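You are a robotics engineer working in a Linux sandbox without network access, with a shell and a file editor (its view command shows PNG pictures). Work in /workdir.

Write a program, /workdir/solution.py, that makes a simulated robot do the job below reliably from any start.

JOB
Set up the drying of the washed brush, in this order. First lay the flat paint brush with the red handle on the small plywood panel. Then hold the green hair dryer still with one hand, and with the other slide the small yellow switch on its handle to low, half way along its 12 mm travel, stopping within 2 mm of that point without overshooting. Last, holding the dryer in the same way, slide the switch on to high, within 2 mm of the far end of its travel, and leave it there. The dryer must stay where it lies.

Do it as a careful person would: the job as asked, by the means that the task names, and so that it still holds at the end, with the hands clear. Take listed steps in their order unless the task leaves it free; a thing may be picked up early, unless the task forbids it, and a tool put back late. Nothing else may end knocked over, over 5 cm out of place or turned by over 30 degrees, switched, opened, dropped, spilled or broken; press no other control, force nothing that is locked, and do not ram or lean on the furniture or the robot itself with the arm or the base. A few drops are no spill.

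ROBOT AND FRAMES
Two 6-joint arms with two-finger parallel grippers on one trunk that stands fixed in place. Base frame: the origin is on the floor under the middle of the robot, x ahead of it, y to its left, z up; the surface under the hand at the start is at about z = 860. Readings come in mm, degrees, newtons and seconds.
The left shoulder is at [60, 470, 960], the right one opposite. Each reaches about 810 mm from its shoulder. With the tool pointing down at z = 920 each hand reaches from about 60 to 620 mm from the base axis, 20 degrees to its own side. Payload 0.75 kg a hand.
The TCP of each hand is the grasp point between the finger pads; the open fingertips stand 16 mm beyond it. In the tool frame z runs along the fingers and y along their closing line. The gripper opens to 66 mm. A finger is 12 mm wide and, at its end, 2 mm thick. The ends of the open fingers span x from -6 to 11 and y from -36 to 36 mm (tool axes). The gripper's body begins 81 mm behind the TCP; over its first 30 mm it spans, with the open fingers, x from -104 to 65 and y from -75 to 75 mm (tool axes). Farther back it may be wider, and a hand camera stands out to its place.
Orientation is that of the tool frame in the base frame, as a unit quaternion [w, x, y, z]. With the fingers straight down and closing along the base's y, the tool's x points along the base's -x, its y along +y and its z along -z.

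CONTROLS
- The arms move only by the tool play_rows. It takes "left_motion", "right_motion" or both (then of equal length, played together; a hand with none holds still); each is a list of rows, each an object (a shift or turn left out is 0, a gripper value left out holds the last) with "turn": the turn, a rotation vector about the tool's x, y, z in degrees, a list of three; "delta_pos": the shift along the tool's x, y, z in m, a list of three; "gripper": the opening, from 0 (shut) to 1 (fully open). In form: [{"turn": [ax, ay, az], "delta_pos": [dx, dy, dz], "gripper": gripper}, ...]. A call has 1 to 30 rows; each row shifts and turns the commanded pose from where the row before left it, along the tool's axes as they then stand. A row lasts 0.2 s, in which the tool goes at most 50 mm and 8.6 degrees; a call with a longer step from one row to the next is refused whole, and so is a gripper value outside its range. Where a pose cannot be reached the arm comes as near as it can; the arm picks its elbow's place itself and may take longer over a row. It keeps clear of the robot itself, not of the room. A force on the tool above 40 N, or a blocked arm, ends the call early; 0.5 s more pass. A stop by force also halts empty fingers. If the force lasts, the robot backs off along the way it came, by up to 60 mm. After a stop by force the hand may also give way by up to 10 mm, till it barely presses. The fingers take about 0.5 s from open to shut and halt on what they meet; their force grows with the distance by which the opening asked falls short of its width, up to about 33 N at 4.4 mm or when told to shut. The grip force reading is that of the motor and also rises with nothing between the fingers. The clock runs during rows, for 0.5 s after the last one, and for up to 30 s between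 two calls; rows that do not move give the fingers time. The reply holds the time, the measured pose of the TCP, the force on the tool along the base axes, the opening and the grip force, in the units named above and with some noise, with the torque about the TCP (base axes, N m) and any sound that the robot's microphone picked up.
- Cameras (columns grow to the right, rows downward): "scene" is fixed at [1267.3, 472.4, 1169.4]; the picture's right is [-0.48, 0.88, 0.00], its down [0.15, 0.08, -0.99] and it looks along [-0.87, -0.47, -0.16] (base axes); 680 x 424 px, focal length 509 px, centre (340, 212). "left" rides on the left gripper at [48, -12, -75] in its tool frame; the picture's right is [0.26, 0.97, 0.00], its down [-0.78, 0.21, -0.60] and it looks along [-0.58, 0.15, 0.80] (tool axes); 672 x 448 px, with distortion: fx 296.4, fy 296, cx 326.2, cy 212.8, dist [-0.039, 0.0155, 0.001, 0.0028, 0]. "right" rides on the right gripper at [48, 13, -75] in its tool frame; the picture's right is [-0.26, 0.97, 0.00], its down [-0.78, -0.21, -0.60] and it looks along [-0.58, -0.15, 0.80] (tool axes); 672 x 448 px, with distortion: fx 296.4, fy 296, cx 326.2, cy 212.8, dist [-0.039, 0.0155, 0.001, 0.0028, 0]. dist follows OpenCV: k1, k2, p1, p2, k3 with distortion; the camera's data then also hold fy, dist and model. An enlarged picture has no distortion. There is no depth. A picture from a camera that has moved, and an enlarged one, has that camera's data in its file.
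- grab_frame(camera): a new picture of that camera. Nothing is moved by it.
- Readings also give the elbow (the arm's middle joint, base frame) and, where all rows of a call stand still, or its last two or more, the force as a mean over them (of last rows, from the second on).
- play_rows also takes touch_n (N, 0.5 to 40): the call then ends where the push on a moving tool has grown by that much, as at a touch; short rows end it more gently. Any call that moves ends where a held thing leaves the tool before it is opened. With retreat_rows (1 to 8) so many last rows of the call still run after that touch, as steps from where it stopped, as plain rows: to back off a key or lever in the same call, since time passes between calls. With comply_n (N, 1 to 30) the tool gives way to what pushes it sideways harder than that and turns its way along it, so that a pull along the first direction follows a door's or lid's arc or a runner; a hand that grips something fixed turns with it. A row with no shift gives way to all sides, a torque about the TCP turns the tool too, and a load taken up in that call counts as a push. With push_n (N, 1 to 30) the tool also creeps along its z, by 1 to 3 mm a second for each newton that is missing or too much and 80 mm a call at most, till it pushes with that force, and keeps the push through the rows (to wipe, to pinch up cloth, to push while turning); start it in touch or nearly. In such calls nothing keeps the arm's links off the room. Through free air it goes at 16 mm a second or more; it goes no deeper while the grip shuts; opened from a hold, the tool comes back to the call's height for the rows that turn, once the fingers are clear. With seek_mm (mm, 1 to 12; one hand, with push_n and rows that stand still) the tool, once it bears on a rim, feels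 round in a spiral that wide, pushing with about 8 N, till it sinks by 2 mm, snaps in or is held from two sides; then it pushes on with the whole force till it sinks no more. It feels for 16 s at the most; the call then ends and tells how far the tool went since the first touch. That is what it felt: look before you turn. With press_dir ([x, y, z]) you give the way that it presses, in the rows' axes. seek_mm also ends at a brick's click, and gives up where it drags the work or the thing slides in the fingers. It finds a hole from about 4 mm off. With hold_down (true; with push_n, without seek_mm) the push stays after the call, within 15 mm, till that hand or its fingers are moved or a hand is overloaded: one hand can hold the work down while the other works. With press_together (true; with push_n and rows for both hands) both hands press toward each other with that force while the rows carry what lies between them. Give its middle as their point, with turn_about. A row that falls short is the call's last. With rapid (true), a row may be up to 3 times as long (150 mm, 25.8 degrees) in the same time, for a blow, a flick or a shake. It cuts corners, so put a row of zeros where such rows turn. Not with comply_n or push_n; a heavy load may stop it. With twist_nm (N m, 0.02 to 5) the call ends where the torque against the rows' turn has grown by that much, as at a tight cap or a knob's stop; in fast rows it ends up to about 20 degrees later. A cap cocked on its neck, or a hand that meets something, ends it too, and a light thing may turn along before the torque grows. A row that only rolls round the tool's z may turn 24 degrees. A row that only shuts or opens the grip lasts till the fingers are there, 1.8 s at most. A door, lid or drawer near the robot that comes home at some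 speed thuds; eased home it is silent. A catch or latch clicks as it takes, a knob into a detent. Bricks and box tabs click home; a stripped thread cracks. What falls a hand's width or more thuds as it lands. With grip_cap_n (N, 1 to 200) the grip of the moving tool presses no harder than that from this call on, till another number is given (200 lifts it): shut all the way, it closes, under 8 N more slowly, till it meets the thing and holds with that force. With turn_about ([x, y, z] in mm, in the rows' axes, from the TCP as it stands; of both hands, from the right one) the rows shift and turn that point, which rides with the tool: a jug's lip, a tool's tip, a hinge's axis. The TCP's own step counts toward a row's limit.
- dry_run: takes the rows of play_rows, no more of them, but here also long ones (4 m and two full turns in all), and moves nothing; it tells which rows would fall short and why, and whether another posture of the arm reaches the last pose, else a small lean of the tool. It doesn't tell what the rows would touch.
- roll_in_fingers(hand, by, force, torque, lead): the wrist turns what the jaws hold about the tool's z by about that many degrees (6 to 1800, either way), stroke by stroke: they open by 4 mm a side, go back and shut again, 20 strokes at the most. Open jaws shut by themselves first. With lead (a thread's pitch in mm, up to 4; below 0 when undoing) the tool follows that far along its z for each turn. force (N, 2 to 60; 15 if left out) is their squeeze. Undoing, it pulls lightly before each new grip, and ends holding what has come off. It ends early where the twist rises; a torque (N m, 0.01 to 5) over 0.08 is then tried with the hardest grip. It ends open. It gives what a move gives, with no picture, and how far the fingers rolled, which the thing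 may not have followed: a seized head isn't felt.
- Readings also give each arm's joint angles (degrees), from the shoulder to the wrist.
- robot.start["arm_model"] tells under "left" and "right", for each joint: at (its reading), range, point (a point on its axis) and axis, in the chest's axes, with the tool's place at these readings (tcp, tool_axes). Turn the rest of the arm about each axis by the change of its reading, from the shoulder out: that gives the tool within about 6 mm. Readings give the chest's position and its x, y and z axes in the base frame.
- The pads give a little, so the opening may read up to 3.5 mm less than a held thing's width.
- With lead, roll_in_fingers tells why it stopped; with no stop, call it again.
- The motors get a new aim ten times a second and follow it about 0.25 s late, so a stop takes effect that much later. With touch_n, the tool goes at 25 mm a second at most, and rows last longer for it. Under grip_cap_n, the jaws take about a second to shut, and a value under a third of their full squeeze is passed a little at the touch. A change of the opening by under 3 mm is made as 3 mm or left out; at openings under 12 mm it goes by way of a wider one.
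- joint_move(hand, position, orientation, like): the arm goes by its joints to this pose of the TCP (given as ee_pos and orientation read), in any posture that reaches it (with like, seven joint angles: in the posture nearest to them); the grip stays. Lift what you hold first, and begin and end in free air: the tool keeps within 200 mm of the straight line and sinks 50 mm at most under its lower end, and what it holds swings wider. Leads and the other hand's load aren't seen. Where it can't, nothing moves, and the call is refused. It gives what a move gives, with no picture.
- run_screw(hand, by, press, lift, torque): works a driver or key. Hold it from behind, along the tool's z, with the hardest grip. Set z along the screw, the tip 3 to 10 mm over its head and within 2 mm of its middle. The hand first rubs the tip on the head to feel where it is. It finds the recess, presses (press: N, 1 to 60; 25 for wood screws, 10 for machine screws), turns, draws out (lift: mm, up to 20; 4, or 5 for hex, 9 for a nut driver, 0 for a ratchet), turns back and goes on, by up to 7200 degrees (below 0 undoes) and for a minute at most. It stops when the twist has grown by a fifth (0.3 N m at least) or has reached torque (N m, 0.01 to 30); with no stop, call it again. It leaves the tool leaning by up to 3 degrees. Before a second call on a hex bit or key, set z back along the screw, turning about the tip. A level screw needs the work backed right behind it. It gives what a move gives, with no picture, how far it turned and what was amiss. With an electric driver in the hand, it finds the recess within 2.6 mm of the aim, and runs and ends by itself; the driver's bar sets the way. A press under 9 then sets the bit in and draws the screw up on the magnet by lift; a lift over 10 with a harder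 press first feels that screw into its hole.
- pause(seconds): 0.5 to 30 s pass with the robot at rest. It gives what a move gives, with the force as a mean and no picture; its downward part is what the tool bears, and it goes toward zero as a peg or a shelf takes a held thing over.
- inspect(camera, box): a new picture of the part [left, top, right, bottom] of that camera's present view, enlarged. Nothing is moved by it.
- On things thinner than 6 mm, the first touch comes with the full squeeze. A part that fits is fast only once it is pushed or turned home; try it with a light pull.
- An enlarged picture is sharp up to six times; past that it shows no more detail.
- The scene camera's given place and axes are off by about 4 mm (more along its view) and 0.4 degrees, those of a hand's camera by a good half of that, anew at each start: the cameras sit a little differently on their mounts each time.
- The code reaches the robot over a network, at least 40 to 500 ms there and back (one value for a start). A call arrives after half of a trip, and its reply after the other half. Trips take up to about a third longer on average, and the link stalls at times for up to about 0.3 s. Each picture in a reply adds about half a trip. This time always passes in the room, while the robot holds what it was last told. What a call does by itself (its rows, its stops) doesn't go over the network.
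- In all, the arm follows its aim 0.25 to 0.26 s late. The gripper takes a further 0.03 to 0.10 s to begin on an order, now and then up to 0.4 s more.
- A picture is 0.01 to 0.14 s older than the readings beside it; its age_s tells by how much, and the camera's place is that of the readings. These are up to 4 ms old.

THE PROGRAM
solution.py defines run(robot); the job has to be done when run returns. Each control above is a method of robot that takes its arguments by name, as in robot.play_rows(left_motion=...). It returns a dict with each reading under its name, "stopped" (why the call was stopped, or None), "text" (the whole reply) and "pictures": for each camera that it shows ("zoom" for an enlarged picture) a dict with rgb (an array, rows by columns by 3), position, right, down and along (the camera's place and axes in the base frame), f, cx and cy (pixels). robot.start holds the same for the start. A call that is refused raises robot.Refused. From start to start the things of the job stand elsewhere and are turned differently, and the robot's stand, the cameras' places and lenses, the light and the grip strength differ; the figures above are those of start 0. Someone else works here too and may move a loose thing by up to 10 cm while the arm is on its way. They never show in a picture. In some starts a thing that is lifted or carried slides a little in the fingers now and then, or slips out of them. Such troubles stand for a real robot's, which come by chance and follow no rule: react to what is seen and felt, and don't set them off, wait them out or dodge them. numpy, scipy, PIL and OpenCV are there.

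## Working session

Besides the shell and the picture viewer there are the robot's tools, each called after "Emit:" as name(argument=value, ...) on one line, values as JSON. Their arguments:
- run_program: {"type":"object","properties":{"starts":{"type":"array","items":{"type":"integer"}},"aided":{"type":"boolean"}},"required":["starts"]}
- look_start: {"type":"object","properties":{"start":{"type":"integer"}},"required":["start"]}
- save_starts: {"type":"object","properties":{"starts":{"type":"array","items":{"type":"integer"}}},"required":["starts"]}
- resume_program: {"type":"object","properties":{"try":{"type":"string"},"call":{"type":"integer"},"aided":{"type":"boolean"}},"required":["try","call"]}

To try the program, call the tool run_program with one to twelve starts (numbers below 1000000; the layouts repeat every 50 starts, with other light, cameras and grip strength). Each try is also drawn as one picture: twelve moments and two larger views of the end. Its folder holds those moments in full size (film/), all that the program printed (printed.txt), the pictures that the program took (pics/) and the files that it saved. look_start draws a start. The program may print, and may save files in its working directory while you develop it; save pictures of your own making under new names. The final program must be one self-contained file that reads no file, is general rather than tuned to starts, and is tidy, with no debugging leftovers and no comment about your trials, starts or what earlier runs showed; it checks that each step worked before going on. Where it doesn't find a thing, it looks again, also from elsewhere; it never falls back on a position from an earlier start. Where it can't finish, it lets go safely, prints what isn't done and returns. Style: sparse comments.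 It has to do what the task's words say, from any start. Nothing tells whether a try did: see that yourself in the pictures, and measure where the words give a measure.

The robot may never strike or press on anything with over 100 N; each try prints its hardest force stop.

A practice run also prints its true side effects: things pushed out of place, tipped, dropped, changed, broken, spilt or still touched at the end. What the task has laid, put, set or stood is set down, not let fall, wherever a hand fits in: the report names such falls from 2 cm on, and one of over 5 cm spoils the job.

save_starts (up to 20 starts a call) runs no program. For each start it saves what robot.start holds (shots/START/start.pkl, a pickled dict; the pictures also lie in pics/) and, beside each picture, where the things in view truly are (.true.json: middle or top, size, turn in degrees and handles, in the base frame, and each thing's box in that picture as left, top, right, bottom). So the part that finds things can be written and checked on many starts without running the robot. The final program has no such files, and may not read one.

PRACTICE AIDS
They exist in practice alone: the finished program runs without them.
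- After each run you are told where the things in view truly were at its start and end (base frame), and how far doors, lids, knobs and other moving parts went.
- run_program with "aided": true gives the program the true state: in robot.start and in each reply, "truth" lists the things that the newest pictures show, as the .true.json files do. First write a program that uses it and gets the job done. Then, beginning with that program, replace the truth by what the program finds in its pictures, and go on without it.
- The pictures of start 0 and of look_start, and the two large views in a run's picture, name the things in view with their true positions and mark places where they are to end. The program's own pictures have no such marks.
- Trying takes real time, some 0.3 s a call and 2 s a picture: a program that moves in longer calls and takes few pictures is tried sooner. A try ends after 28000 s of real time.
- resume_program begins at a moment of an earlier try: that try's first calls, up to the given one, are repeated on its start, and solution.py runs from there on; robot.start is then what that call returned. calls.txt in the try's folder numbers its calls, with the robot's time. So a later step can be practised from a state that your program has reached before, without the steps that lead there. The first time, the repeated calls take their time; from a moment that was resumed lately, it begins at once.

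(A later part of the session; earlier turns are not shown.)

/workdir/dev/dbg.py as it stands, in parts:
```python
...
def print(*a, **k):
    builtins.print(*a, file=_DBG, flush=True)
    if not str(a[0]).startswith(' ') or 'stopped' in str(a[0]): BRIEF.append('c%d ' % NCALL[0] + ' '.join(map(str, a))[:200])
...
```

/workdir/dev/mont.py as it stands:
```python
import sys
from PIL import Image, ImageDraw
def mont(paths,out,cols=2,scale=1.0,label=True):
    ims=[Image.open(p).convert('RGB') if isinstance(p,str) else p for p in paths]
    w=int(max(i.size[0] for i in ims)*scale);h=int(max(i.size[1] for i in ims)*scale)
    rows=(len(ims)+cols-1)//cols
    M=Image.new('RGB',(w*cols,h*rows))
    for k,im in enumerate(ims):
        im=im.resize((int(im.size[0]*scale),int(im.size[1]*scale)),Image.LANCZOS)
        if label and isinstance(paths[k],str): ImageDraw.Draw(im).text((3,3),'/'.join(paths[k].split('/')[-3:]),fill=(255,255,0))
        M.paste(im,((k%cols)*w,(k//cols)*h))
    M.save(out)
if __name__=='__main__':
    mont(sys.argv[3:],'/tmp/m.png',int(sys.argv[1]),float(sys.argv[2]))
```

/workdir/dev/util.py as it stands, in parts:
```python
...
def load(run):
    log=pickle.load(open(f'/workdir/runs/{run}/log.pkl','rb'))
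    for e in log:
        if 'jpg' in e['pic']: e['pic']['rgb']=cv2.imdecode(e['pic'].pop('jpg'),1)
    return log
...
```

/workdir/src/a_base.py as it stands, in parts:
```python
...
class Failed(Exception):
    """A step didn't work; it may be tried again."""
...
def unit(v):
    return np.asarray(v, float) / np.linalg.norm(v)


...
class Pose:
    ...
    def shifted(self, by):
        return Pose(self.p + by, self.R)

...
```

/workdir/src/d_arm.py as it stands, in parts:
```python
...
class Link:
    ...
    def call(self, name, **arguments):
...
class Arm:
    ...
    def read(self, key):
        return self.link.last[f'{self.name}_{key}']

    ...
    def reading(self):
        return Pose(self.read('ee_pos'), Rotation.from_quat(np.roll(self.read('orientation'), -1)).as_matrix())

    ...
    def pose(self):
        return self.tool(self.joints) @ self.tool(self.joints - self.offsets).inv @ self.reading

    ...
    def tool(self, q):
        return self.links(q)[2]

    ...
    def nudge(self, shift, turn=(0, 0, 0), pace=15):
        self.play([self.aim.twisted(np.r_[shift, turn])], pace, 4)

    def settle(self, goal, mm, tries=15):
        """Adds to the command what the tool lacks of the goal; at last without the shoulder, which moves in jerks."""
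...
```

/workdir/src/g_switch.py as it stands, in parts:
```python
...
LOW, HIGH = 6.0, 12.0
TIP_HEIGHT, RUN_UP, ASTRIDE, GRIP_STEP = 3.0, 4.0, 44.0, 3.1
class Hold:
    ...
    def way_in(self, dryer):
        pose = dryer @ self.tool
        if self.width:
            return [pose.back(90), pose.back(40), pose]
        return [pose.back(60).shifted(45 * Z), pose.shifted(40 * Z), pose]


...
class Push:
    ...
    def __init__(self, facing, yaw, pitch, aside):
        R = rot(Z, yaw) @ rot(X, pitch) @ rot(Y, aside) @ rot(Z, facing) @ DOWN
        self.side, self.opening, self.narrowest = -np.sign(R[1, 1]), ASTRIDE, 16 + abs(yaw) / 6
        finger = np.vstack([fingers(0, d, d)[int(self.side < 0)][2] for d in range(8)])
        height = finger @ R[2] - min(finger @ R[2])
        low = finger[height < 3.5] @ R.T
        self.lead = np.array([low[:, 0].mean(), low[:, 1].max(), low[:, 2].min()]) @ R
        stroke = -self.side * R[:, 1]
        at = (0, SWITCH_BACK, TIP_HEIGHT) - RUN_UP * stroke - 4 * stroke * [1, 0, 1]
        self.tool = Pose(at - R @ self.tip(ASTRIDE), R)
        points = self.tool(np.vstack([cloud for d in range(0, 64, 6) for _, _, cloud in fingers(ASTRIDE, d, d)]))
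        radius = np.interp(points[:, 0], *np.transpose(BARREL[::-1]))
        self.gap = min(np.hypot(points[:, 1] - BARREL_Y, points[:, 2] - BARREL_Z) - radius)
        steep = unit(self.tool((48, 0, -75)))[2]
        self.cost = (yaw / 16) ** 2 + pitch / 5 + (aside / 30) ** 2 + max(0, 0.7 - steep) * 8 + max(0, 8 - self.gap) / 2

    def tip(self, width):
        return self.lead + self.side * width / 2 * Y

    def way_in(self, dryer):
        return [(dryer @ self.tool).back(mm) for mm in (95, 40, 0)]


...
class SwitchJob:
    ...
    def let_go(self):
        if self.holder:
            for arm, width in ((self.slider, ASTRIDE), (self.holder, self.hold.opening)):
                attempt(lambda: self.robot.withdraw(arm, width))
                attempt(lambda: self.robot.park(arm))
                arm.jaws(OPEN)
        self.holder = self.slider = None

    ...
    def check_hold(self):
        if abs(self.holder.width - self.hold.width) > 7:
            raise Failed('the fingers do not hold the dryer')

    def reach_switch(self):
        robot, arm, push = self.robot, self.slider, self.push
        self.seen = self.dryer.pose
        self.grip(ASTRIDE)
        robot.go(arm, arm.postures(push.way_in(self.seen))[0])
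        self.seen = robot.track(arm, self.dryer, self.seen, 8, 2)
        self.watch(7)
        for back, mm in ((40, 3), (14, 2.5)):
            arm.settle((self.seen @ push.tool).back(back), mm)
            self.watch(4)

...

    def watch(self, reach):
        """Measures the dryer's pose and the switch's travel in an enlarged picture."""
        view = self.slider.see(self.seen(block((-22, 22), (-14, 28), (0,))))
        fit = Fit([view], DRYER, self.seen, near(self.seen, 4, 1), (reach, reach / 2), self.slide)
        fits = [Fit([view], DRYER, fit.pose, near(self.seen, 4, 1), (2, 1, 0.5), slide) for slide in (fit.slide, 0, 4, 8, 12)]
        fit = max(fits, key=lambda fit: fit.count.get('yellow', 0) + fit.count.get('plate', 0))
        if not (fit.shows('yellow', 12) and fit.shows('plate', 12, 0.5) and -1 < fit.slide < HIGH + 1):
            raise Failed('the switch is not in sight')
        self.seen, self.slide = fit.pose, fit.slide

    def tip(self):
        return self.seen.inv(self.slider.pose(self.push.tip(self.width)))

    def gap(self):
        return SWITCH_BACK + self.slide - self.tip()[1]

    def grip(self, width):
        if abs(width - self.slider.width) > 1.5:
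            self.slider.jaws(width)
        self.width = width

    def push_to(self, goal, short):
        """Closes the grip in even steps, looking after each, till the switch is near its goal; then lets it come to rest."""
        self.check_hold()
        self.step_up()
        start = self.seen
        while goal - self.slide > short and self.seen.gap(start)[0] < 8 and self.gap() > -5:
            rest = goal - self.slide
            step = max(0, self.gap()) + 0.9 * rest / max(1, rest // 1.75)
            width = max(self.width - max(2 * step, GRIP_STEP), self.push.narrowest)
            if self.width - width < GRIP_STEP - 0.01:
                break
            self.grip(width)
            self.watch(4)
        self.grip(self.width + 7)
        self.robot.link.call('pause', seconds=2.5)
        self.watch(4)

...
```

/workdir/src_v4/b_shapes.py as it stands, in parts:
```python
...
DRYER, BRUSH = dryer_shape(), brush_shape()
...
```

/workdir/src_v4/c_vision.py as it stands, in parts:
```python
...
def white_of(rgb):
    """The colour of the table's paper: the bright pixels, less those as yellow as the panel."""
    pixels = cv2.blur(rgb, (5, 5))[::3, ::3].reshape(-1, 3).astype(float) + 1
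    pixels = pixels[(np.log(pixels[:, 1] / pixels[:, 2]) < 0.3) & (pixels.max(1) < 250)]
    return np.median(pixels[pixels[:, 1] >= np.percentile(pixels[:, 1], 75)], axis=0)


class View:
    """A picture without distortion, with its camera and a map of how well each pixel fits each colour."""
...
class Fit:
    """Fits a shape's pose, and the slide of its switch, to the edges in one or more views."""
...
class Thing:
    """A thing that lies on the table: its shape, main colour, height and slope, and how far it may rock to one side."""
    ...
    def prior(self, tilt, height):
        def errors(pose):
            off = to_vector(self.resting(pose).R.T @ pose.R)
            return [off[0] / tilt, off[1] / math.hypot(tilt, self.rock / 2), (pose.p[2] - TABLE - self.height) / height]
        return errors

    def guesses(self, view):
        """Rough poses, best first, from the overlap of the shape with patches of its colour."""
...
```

```bash
cd /workdir; sed -n '/left ferrule/,/laid/p' runs/021_start11/dbg.txt | head -40 | cut -c1-190; sed -n '/take_hold/,/push_to/p' runs/021_start11/dbg.txt | cut -c1-150; sed -n '/take_hold/,/push_to/p' runs/021_start13/dbg.txt | cut -c1-150 | tail -14
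```

```text
 take c52-53 0.0s (None, 'left ferrule in hand [34.7 -0.4 -7.3]', 'true', array([-6.7, 33.3, -6.1]))
 jaws c53-54 0.0s right (66.0,) w 65.9 F 0.1
 go c55-56 0.0s right [  0.  -16.5  99.8   0.   96.8 104. ] miss [-2.4  0.8  3.1] w 65.9
 go c56-57 0.1s left [  1.2   5.6 112.1 -31.6  59.8 -87.7] miss [-1.   1.6 -2.7] w 50.0
  f013 c58 find panel [435.6 339.3 878.3] 105.0 up [-0.2 -0. ] err [-3.4 -2.7  0.3 -0.2 -0.1  1. ] {'wood': (74, 0.95)}
 settle c58-59 0.0s left miss [ 0.2  0.1 -3.   0.2  0.3 -0.2] lag [ 0.7 -1.3  4.1]
 lower c59-71 0.0s left True tip [442.1 375.2 882.1] F [1.9, 3.2, 13.9]
 jaws c72-73 0.0s left (66.0,) w 65.9 F 0.1
 go c74-75 0.0s left [  0.  -16.5  99.8   0.   96.8 -86.7] miss [-0.2 -0.7  7.1] w 65.9
 go c75-76 0.0s left [ -27.8    0.1   72.7    2.5   92.4 -129.2] miss [ 1.6 -3.  -0.9] w 65.9
  f014 c77 find panel [441.9 346.8 879.3] 105.3 up [-0.  -0.9] err [ 2.9  4.8  1.3  0.2 -0.9  0.3] {'wood': (83, 0.98)}
  f015 c77 find brush [483.7 268.1 849.4] -69.8 up [ 0.5 -0.1] err [  34.7  -71.9  -36.6    0.1   -0.8 -173.8] {'red': (60, 0.48)}
Brush: the brush does not lie on the panel.
 go c77-78 0.0s left [   0.   -16.5   99.8    0.    96.8 -128.4] miss [-2.1  1.6  2.8] w 65.9
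  f016 c79 find brush [448.2 333.7 886.3] 103.7 up [ 0.8 -0. ] err [-0.8 -6.3  0.3  0.8  0.2 -0.3] {'red': (92, 0.98), 'bristle': (52, 0.98)}
 go c79-80 0.0s left [ -22.6    5.5   63.     0.9   96.5 -153.1] miss [ 4.3 -2.2 -1.7] w 65.9
  f017 c81 find brush [452.9 343.4 889.5] 104.8 up [-0.4 -0.5] err [ 3.9  3.4  3.5 -0.3 -0.6  0.8] {'red': (125, 1.0), 'bristle': (57, 0.93)}
  cord gap 190.0 {'handle': np.float64(180.85), 'ferrule': np.float64(216.0)}
 go c81-82 0.0s left [-32.3  31.2  59.5  12.5 101.8  44. ] miss [ 0.7 -0.8 -2.4] w 65.9
 settle c82-82 0.0s left miss [ 0.7 -0.8 -2.4  0.6 -0.4 -0.4] lag [-0.6  0.7  2.5]
  f018 c83 fit brush [450.6 341.9 890. ] 104.5 up [ 0.  -0.6] err [ 1.6  1.9  4.   0.2 -0.6  0.5] {'red': (139, 0.95)}
 settle c83-86 0.0s left miss [ 0.3  1.1  1.2 -0.3 -0.   0.4] lag [ 0.9 -3.9  3.4]
  f019 c87 fit brush [451.  341.8 889.5] 104.6 up [ 0.5 -0.7] err [ 2.   1.8  3.5  0.6 -0.6  0.6] {'red': (124, 0.97)}
 jaws c87-88 0.0s left (np.float64(50.3),) w 50.0 F 0.1
 settle c88-89 0.0s left miss [ 1.7 -0.5 -1.3  0.1 -0.2  0.2] lag [-2.2 -2.9  1.6]
 lower c89-102 0.0s left True tip [470.3 268.9 881.7] F [5.8, -3.0, 15.7]
 jaws c103-104 0.0s left (0,) w 30.0 F 33.0
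 take c103-104 0.0s (None, 'left handle in hand [-76.4   1.9  -7.2]', 'true', array([ 19.4, -72.6,  -4.3]))
 lift c81-105 0.7s (False, np.float64(50.3))
 go c105-106 0.0s left [-32.4  29.8  72.1  12.1  91.3  41.4] miss [ 1.9  3.9 11.4] w 30.0
  f020 c107 find panel [432.  341.6 873.9] 104.3 up [ 0.4 -1.3] err [-9.  -0.4 -4.1  0.7 -1.1 -0.7] {'wood': (68, 0.87)}
 settle c107-108 0.0s left miss [ 1.8  1.6  1.   0.2 -0.3  0.3] lag [ -3.4  -4.7 -11.1]
 lower c108-124 0.0s left True tip [461.3 272.9 881.6] F [5.0, -2.7, 16.1]
 jaws c125-126 0.0s left (66.0,) w 65.9 F 0.1
 go c127-128 0.0s left [  0.  -16.5  99.8   0.   96.8  40.8] miss [-1.4 -0.8 -0.1] w 65.9
 go c128-129 0.0s left [-14.3  -5.2  78.7   0.  106.5  33.6] miss [ 3.6 -2.  -2. ] w 65.9
  f021 c130 find panel [442.7 348.5 878.1] 105.5 up [ 0.  -0.2] err [ 1.7  6.5  0.1  0.1 -0.2  0.5] {'wood': (64, 0.88)}
  f022 c130 find brush [441.1 349.1 890.8] 104.3 up [ 0.8 -0.1] err [1.1 4.1 4.8 0.8 0.1 0.3] {'red': (96, 0.85), 'bristle': (62, 0.98)}
 check_laid c128-130 0.6s None
 take_hold c137-153 0.6s None
 jaws c153-154 0.0s right (44.0,) w 44.1 F 0.0
 go c154-155 0.0s right [ 40.2  29.5  66.4  18.8  51.4 158.9] miss [ 0.1  3.7 -2.5] w 44.1
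  f028 c156 fit dryer [528.   10.8 905.9] 31.5 up [1.5 7.9] err [ 5.6  1.2  0.8  0.9 -1.2  0.5] {'yellow': (41, 1.0), 'plate': (71, 0.89), 'green': (9
 watch c156-157 0.2s w 44.0/44.1 tip [-41.4 -29.9  87.6] s 0.01 true -0.0 off -29.9 dryer [479.0, 1.0, 891.0] 31.0 8
 settle c157-159 0.0s right miss [ 1.   0.5 -2.2 -0.1 -0.2 -0.1] lag [-1.5 -2.   2.5]
 watch c159-160 0.3s w 44.0/44.1 tip [-16.6 -18.3  38.1] s -0.03 true -0.0 off -18.2 dryer [479.0, 1.0, 891.0] 31.0 8
 settle c160-162 0.0s right miss [-0.4 -0.5 -1.3 -0.2  0.1  0. ] lag [-2.  -1.   2.2]
 watch c162-163 0.2s w 44.0/44.1 tip [ -2.2 -12.6  16.1] s -0.01 true -0.0 off -12.6 dryer [479.0, 1.0, 891.0] 31.0 8
 settle c163-166 0.0s right miss [ 0.1 -0.3  0.7 -0.2  0.5  0. ] lag [0.9 0.1 5.1]
 watch c166-167 0.3s w 44.0/44.1 tip [  3.7 -10.    2.6] s -0.04 true -0.0 off -9.9 dryer [479.0, 1.0, 891.0] 31.0 8
 watch c168-169 0.2s w 44.0/43.9 tip [ 3.  -9.8  1.9] s -0.03 true -0.0 off -9.8 dryer [479.0, 1.0, 891.0] 31.0 8
 watch c170-171 0.2s w 44.0/43.9 tip [ 2.8 -9.4  2.1] s 0.02 true -0.0 off -9.5 dryer [479.0, 1.0, 891.0] 31.0 8
 watch c172-173 0.3s w 44.0/44.1 tip [ 2.4 -7.1  2. ] s 0.17 true 0.0 off -7.3 dryer [479.0, 1.0, 891.0] 31.0 8
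 jaws c173-174 0.0s right (np.float64(39.14418305705428),) w 39.3 F 0.4
 watch c174-175 0.2s w 39.1/39.3 tip [ 1.8 -4.7  1.8] s 2.71 true 2.5 off -7.4 dryer [478.0, 0.0, 891.0] 31.0 8
 jaws c175-176 0.0s right (np.float64(31.96766580328309),) w 32.1 F 0.0
 watch c176-177 0.3s w 32.0/32.1 tip [ 0.4 -0.5  1.7] s 7.50 true 7.3 off -8.0 dryer [478.0, 0.0, 891.0] 31.0 8
 jaws c177-178 0.0s right (np.float64(38.96766580328309),) w 39.1 F 0.1
 watch c179-180 0.2s w 39.0/39.1 tip [ 2.2 -3.1  1.8] s 7.69 true 7.5 off -10.8 dryer [478.0, 1.0, 891.0] 31.0 8
 push_to c163-180 1.8s None
 settle c101-103 0.0s right miss [-0.3  0.4 -1.7 -0.1  0.1 -0.2] lag [-2.9 -2.9  0.7]
 watch c103-104 0.3s w 44.0/43.9 tip [ 7.9 -8.5 17.4] s -0.05 true -0.0 off -8.5 dryer [449.0, -94.0, 891.0] -140.0 8
 settle c104-107 0.0s right miss [-1.2 -0.3  0.4 -0.2  0.2  0.1] lag [ 2.2 -0.   5.7]
 watch c107-108 0.3s w 44.0/43.9 tip [  1.4 -10.1   2.6] s -0.01 true -0.0 off -10.1 dryer [449.0, -95.0, 891.0] -140.0 8
 watch c109-110 0.3s w 44.0/43.9 tip [  1.7 -10.1   2.1] s -0.00 true -0.0 off -10.1 dryer [449.0, -95.0, 891.0] -140.0 8
 watch c111-112 0.3s w 44.0/43.9 tip [ 2.  -9.6  1.8] s -0.00 true -0.0 off -9.6 dryer [449.0, -95.0, 891.0] -140.0 8
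 watch c113-114 0.2s w 44.0/43.7 tip [ 2.2 -9.5  1.8] s -0.00 true 0.0 off -9.5 dryer [449.0, -95.0, 891.0] -140.0 8
 watch c115-116 0.3s w 44.0/43.7 tip [ 2.3 -9.4  1.8] s -0.00 true 0.0 off -9.4 dryer [449.0, -95.0, 891.0] -140.0 8
 watch c117-118 0.3s w 44.0/43.4 tip [ 2.4 -9.3  1.9] s -0.02 true -0.0 off -9.3 dryer [449.0, -95.0, 891.0] -140.0 8
 jaws c118-119 0.0s right (np.float64(35.04902075053572),) w 35.0 F 0.0
 watch c119-120 0.2s w 35.0/35.0 tip [ 0.5 -2.2  1.7] s 4.73 true 4.7 off -7.0 dryer [449.0, -95.0, 891.0] -140.0 8
 jaws c120-121 0.0s right (np.float64(42.04902075053572),) w 42.5 F 0.7
 watch c122-123 0.2s w 42.0/42.5 tip [ 1.2 -6.2  1.8] s 4.66 true 4.7 off -10.8 dryer [449.0, -95.0, 891.0] -140.0 8
 push_to c104-123 2.0s None
```

View /workdir/runs/021_start11/film.png

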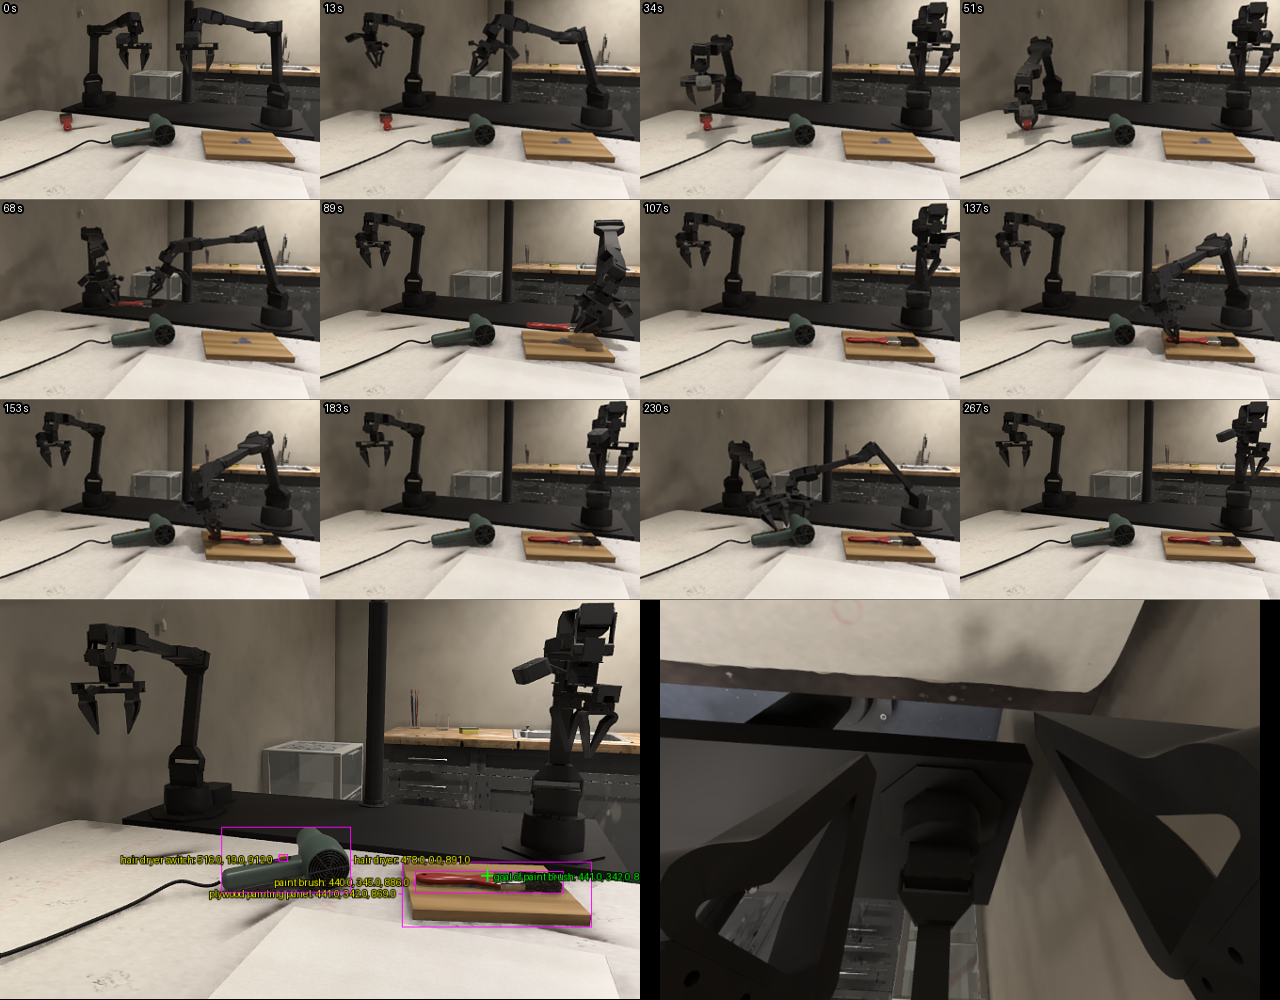

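```bash
cd /workdir; python3 - <<'E'
exec(open('dev/util.py').read())
L=pickle.load(open('runs/021_start11/log.pkl','rb'))
l=[l for l in L if l['cam']=='left' and 105<l['state']['clock']<116][0]
p=dict(l['pic']); p['rgb']=cv2.imdecode(p['jpg'],1)
st=pickle.load(open('shots/11/start.pkl','rb'))
v=View(p,white_of(st['pictures']['left']['rgb']))
cv2.imwrite('/tmp/a.png',(v.colour['red']*255).astype(np.uint8))
L=pickle.load(open('runs/021_start13/log.pkl','rb'))
for l in L:
    s=l['state']
    if l['zoom']: print(round(s['clock'],1),np.array(s['right_joint angles']),np.array(s['right_ee_pos']),s['right_gripper_width'],s['right_grip_force'],np.array(s['right_force']),l['truth']['hair dryer switch']['now'])
E
ls runs/021_start13 runs/021_start13/film | grep -E 'fit_dryer|s.png' | tr '\n' ' '; python3 dev/mont.py 2 1 runs/021_start11/f015* /tmp/a.png runs/021_start13/f028* runs/021_start13/film/10*
```

```text
150.0 [46.8  6.4  0.  93.4 -3.  58.1 -7.6] [ 383.7 -138.3 1015.2] 43.9 0.0 [-10.5 -11.5  -3.8] -0.0
153.0 [46.1 13.5  0.  93.  -1.9 52.  -9. ] [ 402.7 -121.1  966.5] 43.9 0.1 [-12.1 -12.6  -2.1] -0.0
155.1 [45.7 17.   0.  92.7 -1.8 48.7 -9.4] [ 412.8 -115.1  942.3] 43.9 0.0 [-10.8 -11.   -1. ] -0.0
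157.9 [45.6 18.8  0.  93.2 -2.2 45.9 -8.8] [ 418.1 -111.7  927.3] 43.9 0.1 [-1.3 -2.5  3. ] -0.0
159.1 [45.6 18.9  0.  93.2 -2.2 45.9 -8.7] [ 417.9 -112.   926.8] 43.9 0.0 [-0.3  0.1  3.7] -0.0
160.2 [45.5 18.9  0.  93.2 -2.  45.9 -9.2] [ 418.2 -112.5  926.2] 43.9 0.0 [0.5 3.5 5.2] -0.0
161.4 [45.4 18.9  0.  93.3 -1.7 45.9 -9.7] [ 418.3 -112.6  926.2] 43.7 0.0 [-0.5  5.5  6.8] 0.0
162.6 [ 45.3  18.9   0.   93.3  -1.5  45.9 -10. ] [ 418.4 -112.7  926.3] 43.7 0.1 [1.2 8.4 4.3] 0.0
163.8 [ 45.2  18.8   0.   93.3  -1.2  45.9 -10.4] [ 418.5 -112.9  926.3] 43.4 0.0 [1.3 9.  5.9] -0.0
165.8 [ 44.9  18.8   0.   93.3  -1.2  45.7 -10.8] [ 420.9 -115.   927. ] 35.0 0.0 [ 6.1 10.8  9.1] 4.7
171.6 [ 44.9  18.7   0.   93.4  -1.1  45.5 -10.8] [ 420.7 -114.6  927.1] 42.5 0.2 [3.4 4.  1.9] 4.7
174.3 [ 44.7  18.7   0.   93.4  -0.8  45.7 -11.2] [ 420.9 -115.3  927.2] 38.9 0.2 [-1.5  4.1  3.2] 4.6
175.5 [ 44.8  18.7   0.   93.4  -1.   45.7 -10.9] [ 420.9 -115.4  926.8] 38.9 0.0 [0.5 6.6 3.6] 4.6
177.5 [ 44.5  18.7   0.   93.5  -1.1  45.6 -11.3] [ 422.9 -117.2  927.1] 31.9 0.0 [-1.3  3.2  1.7] 12.0
182.2 [ 44.5  18.7   0.   93.4  -0.9  45.9 -11.1] [ 421.9 -117.   927.1] 38.6 0.1 [-3.1  1.8  2.8] 12.0
185.1 [ 44.2  16.6   0.   93.7  -1.1  49.1 -11.2] [ 416.5 -127.6  939.5] 43.7 0.2 [10.9 12.4 -1.8] 12.0
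f019_fit_dryer.jpg f020_fit_dryer.jpg f021_fit_dryer.jpg f022_fit_dryer.jpg f023_fit_dryer.jpg f024_fit_dryer.jpg f025_fit_dryer.jpg f026_fit_dryer.jpg f027_fit_dryer.jpg f028_fit_dryer.jpg f029_fit_dryer.jpg f030_fit_dryer.jpg f031_fit_dryer.jpg f032_fit_dryer.jpg f033_fit_dryer.jpg f034_fit_dryer.jpg f035_fit_dryer.jpg f036_fit_dryer.jpg f037_fit_dryer.jpg 00_0s.png 01_12s.png 02_27s.png 03_44s.png 04_61s.png 05_82s.png 06_90s.png 07_104s.png 08_132s.png 09_158s.png 10_177s.png 11_204s.png 
```

View /tmp/m.png

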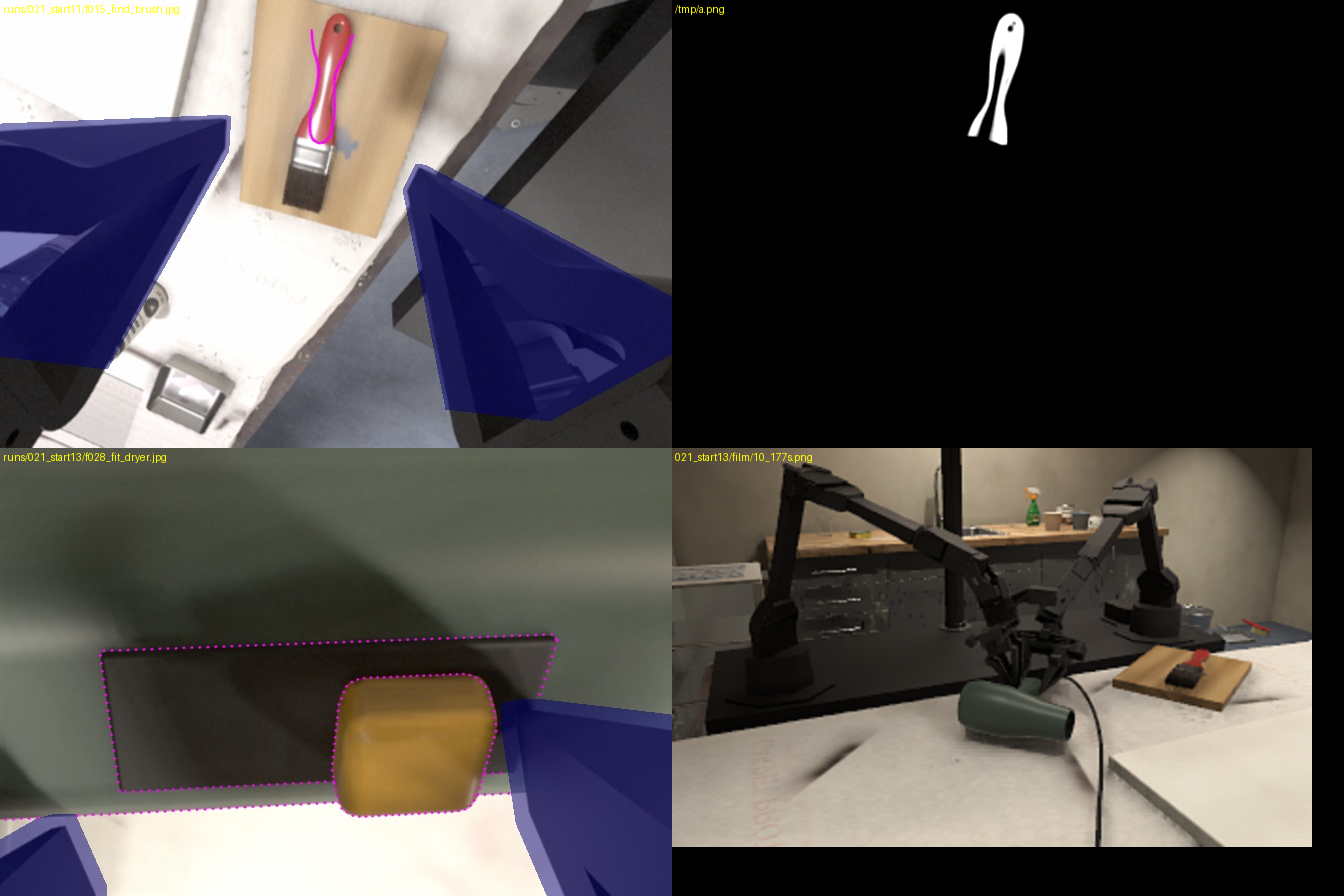

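```bash
cd /workdir; python3 - <<'E'
s=open('src/g_switch.py').read()
a=s.index('        for back, mm in ((40, 3), (14, 2.5)):'); b=s.index('    def watch(')
s=s[:a]+'''        arm.settle(push.way_in(self.seen)[1], 3)
        self.watch(4)

    def step_up(self, closer):
        """Sets the pushing fingertip a little behind the switch, lower than its top, with no push stored in the arm."""
        arm, push = self.slider, self.push
        self.grip(ASTRIDE - self.slide - closer)
        goal = push.tool.shifted((ASTRIDE - self.width) / 2 * Y)
        for back, mm in ((14, 2.5), (0, 1.8), (0, 1.5), (0, 1.5)):
            arm.settle((self.seen @ goal).back(back), mm)
            self.watch(4)
            x, y, z = self.tip() - goal(push.tip(self.width))
            if abs(x) < 2.5 and abs(y) < 2.5 and z < 2:
                break
        else:
            raise Failed('the finger does not get behind the switch')
        forward = unit(self.seen.R[:, 1] * [1, 1, 0])
        stored = (arm.aim.p - arm.reading.p) @ forward
        if stored > 3:
            arm.nudge((2 - stored) * forward)
            self.watch(4)

'''+s[b:]
a=s.index('    def push_to('); 
s=s[:a]+'''    def push_to(self, least, lunge=0):
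        """Closes the grip by its smallest steps, looking after each, till the switch is that far; then lets it come to rest."""
        self.check_hold()
        start, step = self.seen, max(2 * self.gap(), GRIP_STEP)
        for _ in range(5 if lunge else 12):
            if self.slide > least or self.seen.gap(start)[0] > 8 or self.gap() < -5:
                break
            if lunge:
                self.slider.nudge(lunge * self.seen.R[:, 1])
            if self.width - GRIP_STEP >= self.push.narrowest:
                self.grip(max(self.width - step, self.push.narrowest))
            elif not lunge:
                break
            step = GRIP_STEP
            self.watch(4)
        self.grip(min(self.width + 7, ASTRIDE))
        self.robot.link.call('pause', seconds=2.5)
        self.watch(4)

    def set_low(self):
        for closer in (0, 1.5, 2.5, 3):
            if self.slide < LOW - 1.6:
                self.step_up(closer)
                self.push_to(LOW - 1.35)
        if self.slide < LOW - 1.6:
            raise Failed('the switch does not stay at low')
        if self.slide > LOW + 2:
            print(f'Not done: the switch went past low, to {self.slide:.1f} mm.')
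        self.was_low = True

    def set_high(self):
        for least in (9, 10, 11):
            if self.slide < HIGH - 1.2:
                if self.tip()[2] > TIP_HEIGHT + 2 or least > 9:
                    self.step_up(0)
                self.push_to(least, 1.5)
        self.grip(ASTRIDE - 4)
        self.slider.nudge(-30 * self.slider.pose.R[:, 2])
        self.watch(4)
        if self.slide < HIGH - 1.7:
            raise Failed('the switch does not stay at high')
'''
s=s.replace('16 + abs(yaw) / 6','15 + abs(yaw) / 6')
s=s.replace("for arm, width in ((self.slider, ASTRIDE), ","for arm, width in ((self.slider, ASTRIDE - 4), ")
open('src/g_switch.py','w').write(s)
E
cat > /tmp/gs.py <<'E'
exec(open('dev/util.py').read())
L=pickle.load(open('runs/021_start11/log.pkl','rb'))
l=[l for l in L if l['cam']=='left' and 105<l['state']['clock']<116][0]
p=dict(l['pic']); p['rgb']=cv2.imdecode(p['jpg'],1)
st=pickle.load(open('shots/11/start.pkl','rb'))
v=View(p,white_of(st['pictures']['left']['rgb']))
T=Thing('brush', BRUSH, 'red', 8)
for g in T.guesses(v):
    f=Fit([v],BRUSH,g,T.prior(2,20),(12,8,5,3,2)); print(g.p,g.yaw,f.pose.p,f.pose.yaw,f.count,f.share)
E
python3 /tmp/gs.py; cat dev/util.py
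```

```text
[455.89 330.79 868.  ] 102.60000000000001 [451.67 329.52 885.36] 103.56296096432884 {'red': 131, 'bristle': 57} {'red': 0.9849624060150376, 'bristle': 0.9344262295081968}
[478.99 243.28 868.  ] -71.09999999999997 [480.04 249.38 866.9 ] -68.87690848337228 {'red': 56} {'red': 0.42748091603053434}
import sys,pickle,json,time
for f in ('a_base','b_shapes','c_vision'): exec(open(f'/workdir/src/{f}.py').read())
np.set_printoptions(precision=2,suppress=True,linewidth=200)
def quat2R(q): return Rotation.from_quat([q[1], q[2], q[3], q[0]]).as_matrix()
def draw(view,shape,pose,slide=0,gamma=0.75,im=None):
    if im is None:
        im=(255*(np.clip(view.sharp,0,255)/255.)**gamma).astype(np.uint8); im[view.hidden>0]=im[view.hidden>0]//2+np.array([0,0,60],np.uint8)
    for c,P,n in outline(view,shape,pose,slide):
        for u in view.project(P): cv2.circle(im,tuple((u*8).astype(int)),6,(255,0,255),-1,cv2.LINE_AA,3)
    return im
def true_poses(T):
    out={}
    if 'paint brush' in T: b=T['paint brush']; out['brush']=Pose(b['centre'],rot(Z,b['yaw']))
    if 'plywood painting panel' in T: b=T['plywood painting panel']; out['panel']=Pose(np.add(b['centre'],[0,0,9]),rot(Z,b['yaw']))
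    if 'hair dryer' in T:
        b=T['hair dryer']; rock=0 if b['tilt']<=8 else math.sqrt(b['tilt']**2-7.8**2)
        R=rot(Z,b['yaw'])@rot(X,7.7)@rot(Y,-rock); out['dryer']=Pose(np.array(b['centre'])+R@[41.6,-13,16],R)
    return out
def things(): return dict(brush=Thing('brush',BRUSH,'red',8),panel=Thing('panel',PANEL,'wood',18),dryer=Thing('dryer',DRYER,'green',47,DRYER_SLOPE,8.6))
def grid(ims,cols,out='/tmp/m.png',scale=1):
    h=max(i.shape[0] for i in ims);w=max(i.shape[1] for i in ims); rows=-(-len(ims)//cols); M=np.zeros((rows*h,cols*w,3),np.uint8)
    for k,i in enumerate(ims): M[k//cols*h:k//cols*h+i.shape[0],k%cols*w:k%cols*w+i.shape[1]]=i
    cv2.imwrite(out,cv2.resize(M,None,fx=scale,fy=scale,interpolation=cv2.INTER_AREA)[...,::-1])
def load(run):
    log=pickle.load(open(f'/workdir/runs/{run}/log.pkl','rb'))
    for e in log:
        if 'jpg' in e['pic']: e['pic']['rgb']=cv2.imdecode(e['pic'].pop('jpg'),1)
    return log
def toolpose(e,h=None):
    h=h or e['cam']; return Pose(e['state'][h+'_ee_pos'],quat2R(e['state'][h+'_orientation']))
```

```bash
cd /workdir; ls; wc -l src/*.py; cat build.sh; cat src/a_base.py src/b_shapes.py
```

```text
__pycache__
build.sh
dev
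pics
runs
shots
solution.py
src
src_v1
src_v2
src_v3
src_v4
start0
   91 src/a_base.py
   75 src/b_shapes.py
  278 src/c_vision.py
  235 src/d_arm.py
  183 src/e_room.py
  229 src/f_brush.py
  258 src/g_switch.py
   14 src/h_main.py
 1363 total
#!/bin/bash
# usage: build.sh main.py [nodbg]
cd /workdir
cat src/a_base.py src/b_shapes.py src/c_vision.py src/d_arm.py src/e_room.py src/f_brush.py $(ls src/g_*.py 2>/dev/null) $1 > solution.py
[ -z "$2" ] && cat dev/dbg.py >> solution.py
python3 -m py_compile solution.py && wc -l solution.py
"""Lay the brush on the panel, then hold the hair dryer and slide its switch to low and on to high."""
import contextlib
import itertools
import math

import cv2
import numpy as np
from scipy.spatial.transform import Rotation

TABLE = 860.0
X, Y, Z = np.eye(3)


class Failed(Exception):
    """A step didn't work; it may be tried again."""


def attempt(step, times=3):
    for left in reversed(range(times)):
        try:
            return step()
        except Failed:
            if not left:
                raise


# ---------------------------------------------------------------- geometry

def unit(v):
    return np.asarray(v, float) / np.linalg.norm(v)


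def rot(axis, degrees):
    x, y, z = axis
    k = np.array([[0, -z, y], [z, 0, -x], [-y, x, 0]])
    a = math.radians(degrees)
    return np.eye(3) + math.sin(a) * k + (1 - math.cos(a)) * k @ k


def from_vector(degrees):
    size = np.linalg.norm(degrees)
    return rot(np.asarray(degrees) / size, size) if size > 1e-9 else np.eye(3)


def to_vector(R):
    return Rotation.from_matrix(R).as_rotvec(degrees=True)


def heading(v):
    return math.degrees(math.atan2(v[1], v[0]))


def wrap(degrees):
    return (degrees + 180) % 360 - 180


class Pose:
    def __init__(self, p=(0, 0, 0), R=np.eye(3)):
        self.p, self.R = np.array(p, float), R

    def __matmul__(self, other):
        return Pose(self(other.p), self.R @ other.R)

    def __call__(self, points):
        return np.asarray(points) @ self.R.T + self.p

    @property
    def inv(self):
        return Pose(-self.p @ self.R, self.R.T)

    @property
    def yaw(self):
        return heading(self.R[:, 0])

    def shifted(self, by):
        return Pose(self.p + by, self.R)

    def back(self, mm):
        return self.shifted(-mm * self.R[:, 2])

    def twist(self, other):
        """The shift and the turn, along the base axes, that lead to the other pose."""
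        return np.r_[other.p - self.p, to_vector(other.R @ self.R.T)]

    def twisted(self, by):
        return Pose(self.p + by[:3], from_vector(by[3:]) @ self.R)

    def gap(self, other):
        return np.linalg.norm(self.p - other.p), np.linalg.norm(to_vector(self.R.T @ other.R))


# ---------------------------------------------------------------- shapes: lists of (colour, layer, convex points)

def rounded(a, b, r, n=5):
    t = np.linspace(0, np.pi / 2, n)
    return np.vstack([np.c_[sa * (a - r) + r * np.cos(t + k * np.pi / 2), sb * (b - r) + r * np.sin(t + k * np.pi / 2)]
                      for k, (sa, sb) in enumerate([(1, 1), (-1, 1), (-1, -1), (1, -1)])])


def block(xs, ys, zs):
    return np.array(list(itertools.product(xs, ys, zs)), float)


def slices(sections, axis):
    return np.vstack([np.insert(outline, axis, at, axis=1) for at, outline in sections])


# The dryer's frame lies on the handle's top, under the switch at off: y along the slide, x to the barrel's rear.
BARREL_Y, BARREL_Z = 79.0, -16.0
BARREL = [(43.5, 34.8), (29.5, 38.9), (-2.4, 40), (-23.5, 39.2), (-73.4, 29.1), (-101.8, 25.9), (-126.5, 24.5)]
SWITCH_BACK = -6.5
DRYER_SLOPE = 7.9


def dryer_shape():
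    t = np.linspace(0, 2 * np.pi, 48, endpoint=False)
    rings = [(x, np.c_[BARREL_Y + r * np.cos(t), BARREL_Z + r * np.sin(t)]) for x, r in BARREL]
    section = rounded(19.1, 15.9, 11.3)
    handle = [(y, section * k + [0, -15.9]) for y, k in ((50, 1), (-20, 1), (-81.5, 1), (-89.6, 0.835), (-93, 0.45))]
    knob = [(z, rounded(6.03 - i, 6.52 - i, 2.14 - i, 4)) for z, i in ((0.9, 2.1), (1.5, 0.62), (2.9, 0), (5.9, 0),
                                                                         (6.75, 0.16), (7.45, 0.62), (7.9, 1.3), (8.05, 2.1))]
    return [('yellow', 2, slices(knob, 2)), ('plate', 1, block((-8, 8), (-12, 26), (0, 0.8))),
            ('green', 0, slices(handle, 1))] + [('green', 3, slices(rings[a:b], 0)) for a, b in ((0, 5), (4, 6), (5, 7))]


def brush_shape():
    widths = [(-110.5, 2.4), (-108.3, 7), (-105.2, 10.3), (-100, 13.1), (-90.4, 14.6), (-80.7, 15.3), (-71, 15), (-61.3, 13.85),
              (-42, 10.8), (-29, 9.75), (-22.5, 10.6), (-13, 14.35), (-3.2, 18.9), (6.5, 21.8), (16.4, 23.8)]
    cuts = [(x, rounded(w, min(w, 7.2), min(w, 6.5), 4)) for x, w in widths]
    return [('red', 0, slices(cuts[a:b], 0)) for a, b in ((0, 9), (8, 10), (9, 11), (10, 12), (11, 15))] + [
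        ('steel', 0, slices([(x, rounded(25.3, 8.3, 6)) for x in (17.5, 54)], 0)),
        ('bristle', 0, slices([(x, rounded(25.5, 7, 3)) for x in (54, 110.3)], 0))]


DRYER, BRUSH = dryer_shape(), brush_shape()
PANEL = [('wood', 0, block((-125, 125), (-100, 100), (-18, 0)))]


def fingers(width, length=25, start=0):
    """The two wedges of the gripper in the tool frame, from their tips back."""
    return [('finger', 0, np.array([[x, side * (width / 2 + y), 16 - d] for d in (start, length)
                                    for x in (8.7 + 0.18 * d, -1.2 - 0.35 * d) for y in (0.1 * d - 0.36, 1.25 + 0.53 * d)]))
            for side in (1, -1)]


# For keeping clear, things and arms are sets of balls: rows of x, y, z, radius.
DRYER_BALLS = np.array([(x, BARREL_Y, BARREL_Z, r) for x, r in ((15, 43), (-15, 41), (-45, 36), (-72, 31), (-92, 29), (-110, 29))]
                       + [(0, y, BARREL_Z, 19) for y in range(-78, 50, 18)], float)
BRUSH_BALLS = np.array([(x, 0, 0, 12) for x in range(-100, -10, 20)] + [(x, y, 0, 12) for x in range(0, 110, 25) for y in (-15, 15)], float)
HAND_BALLS = np.array([(0, y, -88, 24) for y in (-56, -28, 0, 28, 56)] + [
    (30, 0, -112, 26), (0, 0, -122, 38), (-52, 0, -130, 28), (-88, 0, -122, 28), (0, 0, -165, 38), (0, 0, -200, 40)], float)


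def moved_balls(pose, balls):
    return np.c_[pose(balls[:, :3]), balls[:, 3]]


def ball_gaps(balls, others):
    return (np.linalg.norm(balls[:, None, :3] - others[:, :3], axis=2) - others[:, 3]).min(1) - balls[:, 3]


def box_gaps(balls, pose, low, high):
    local = pose.inv(balls[:, :3])
    return np.linalg.norm(local - np.clip(local, low, high), axis=1) - balls[:, 3]
```

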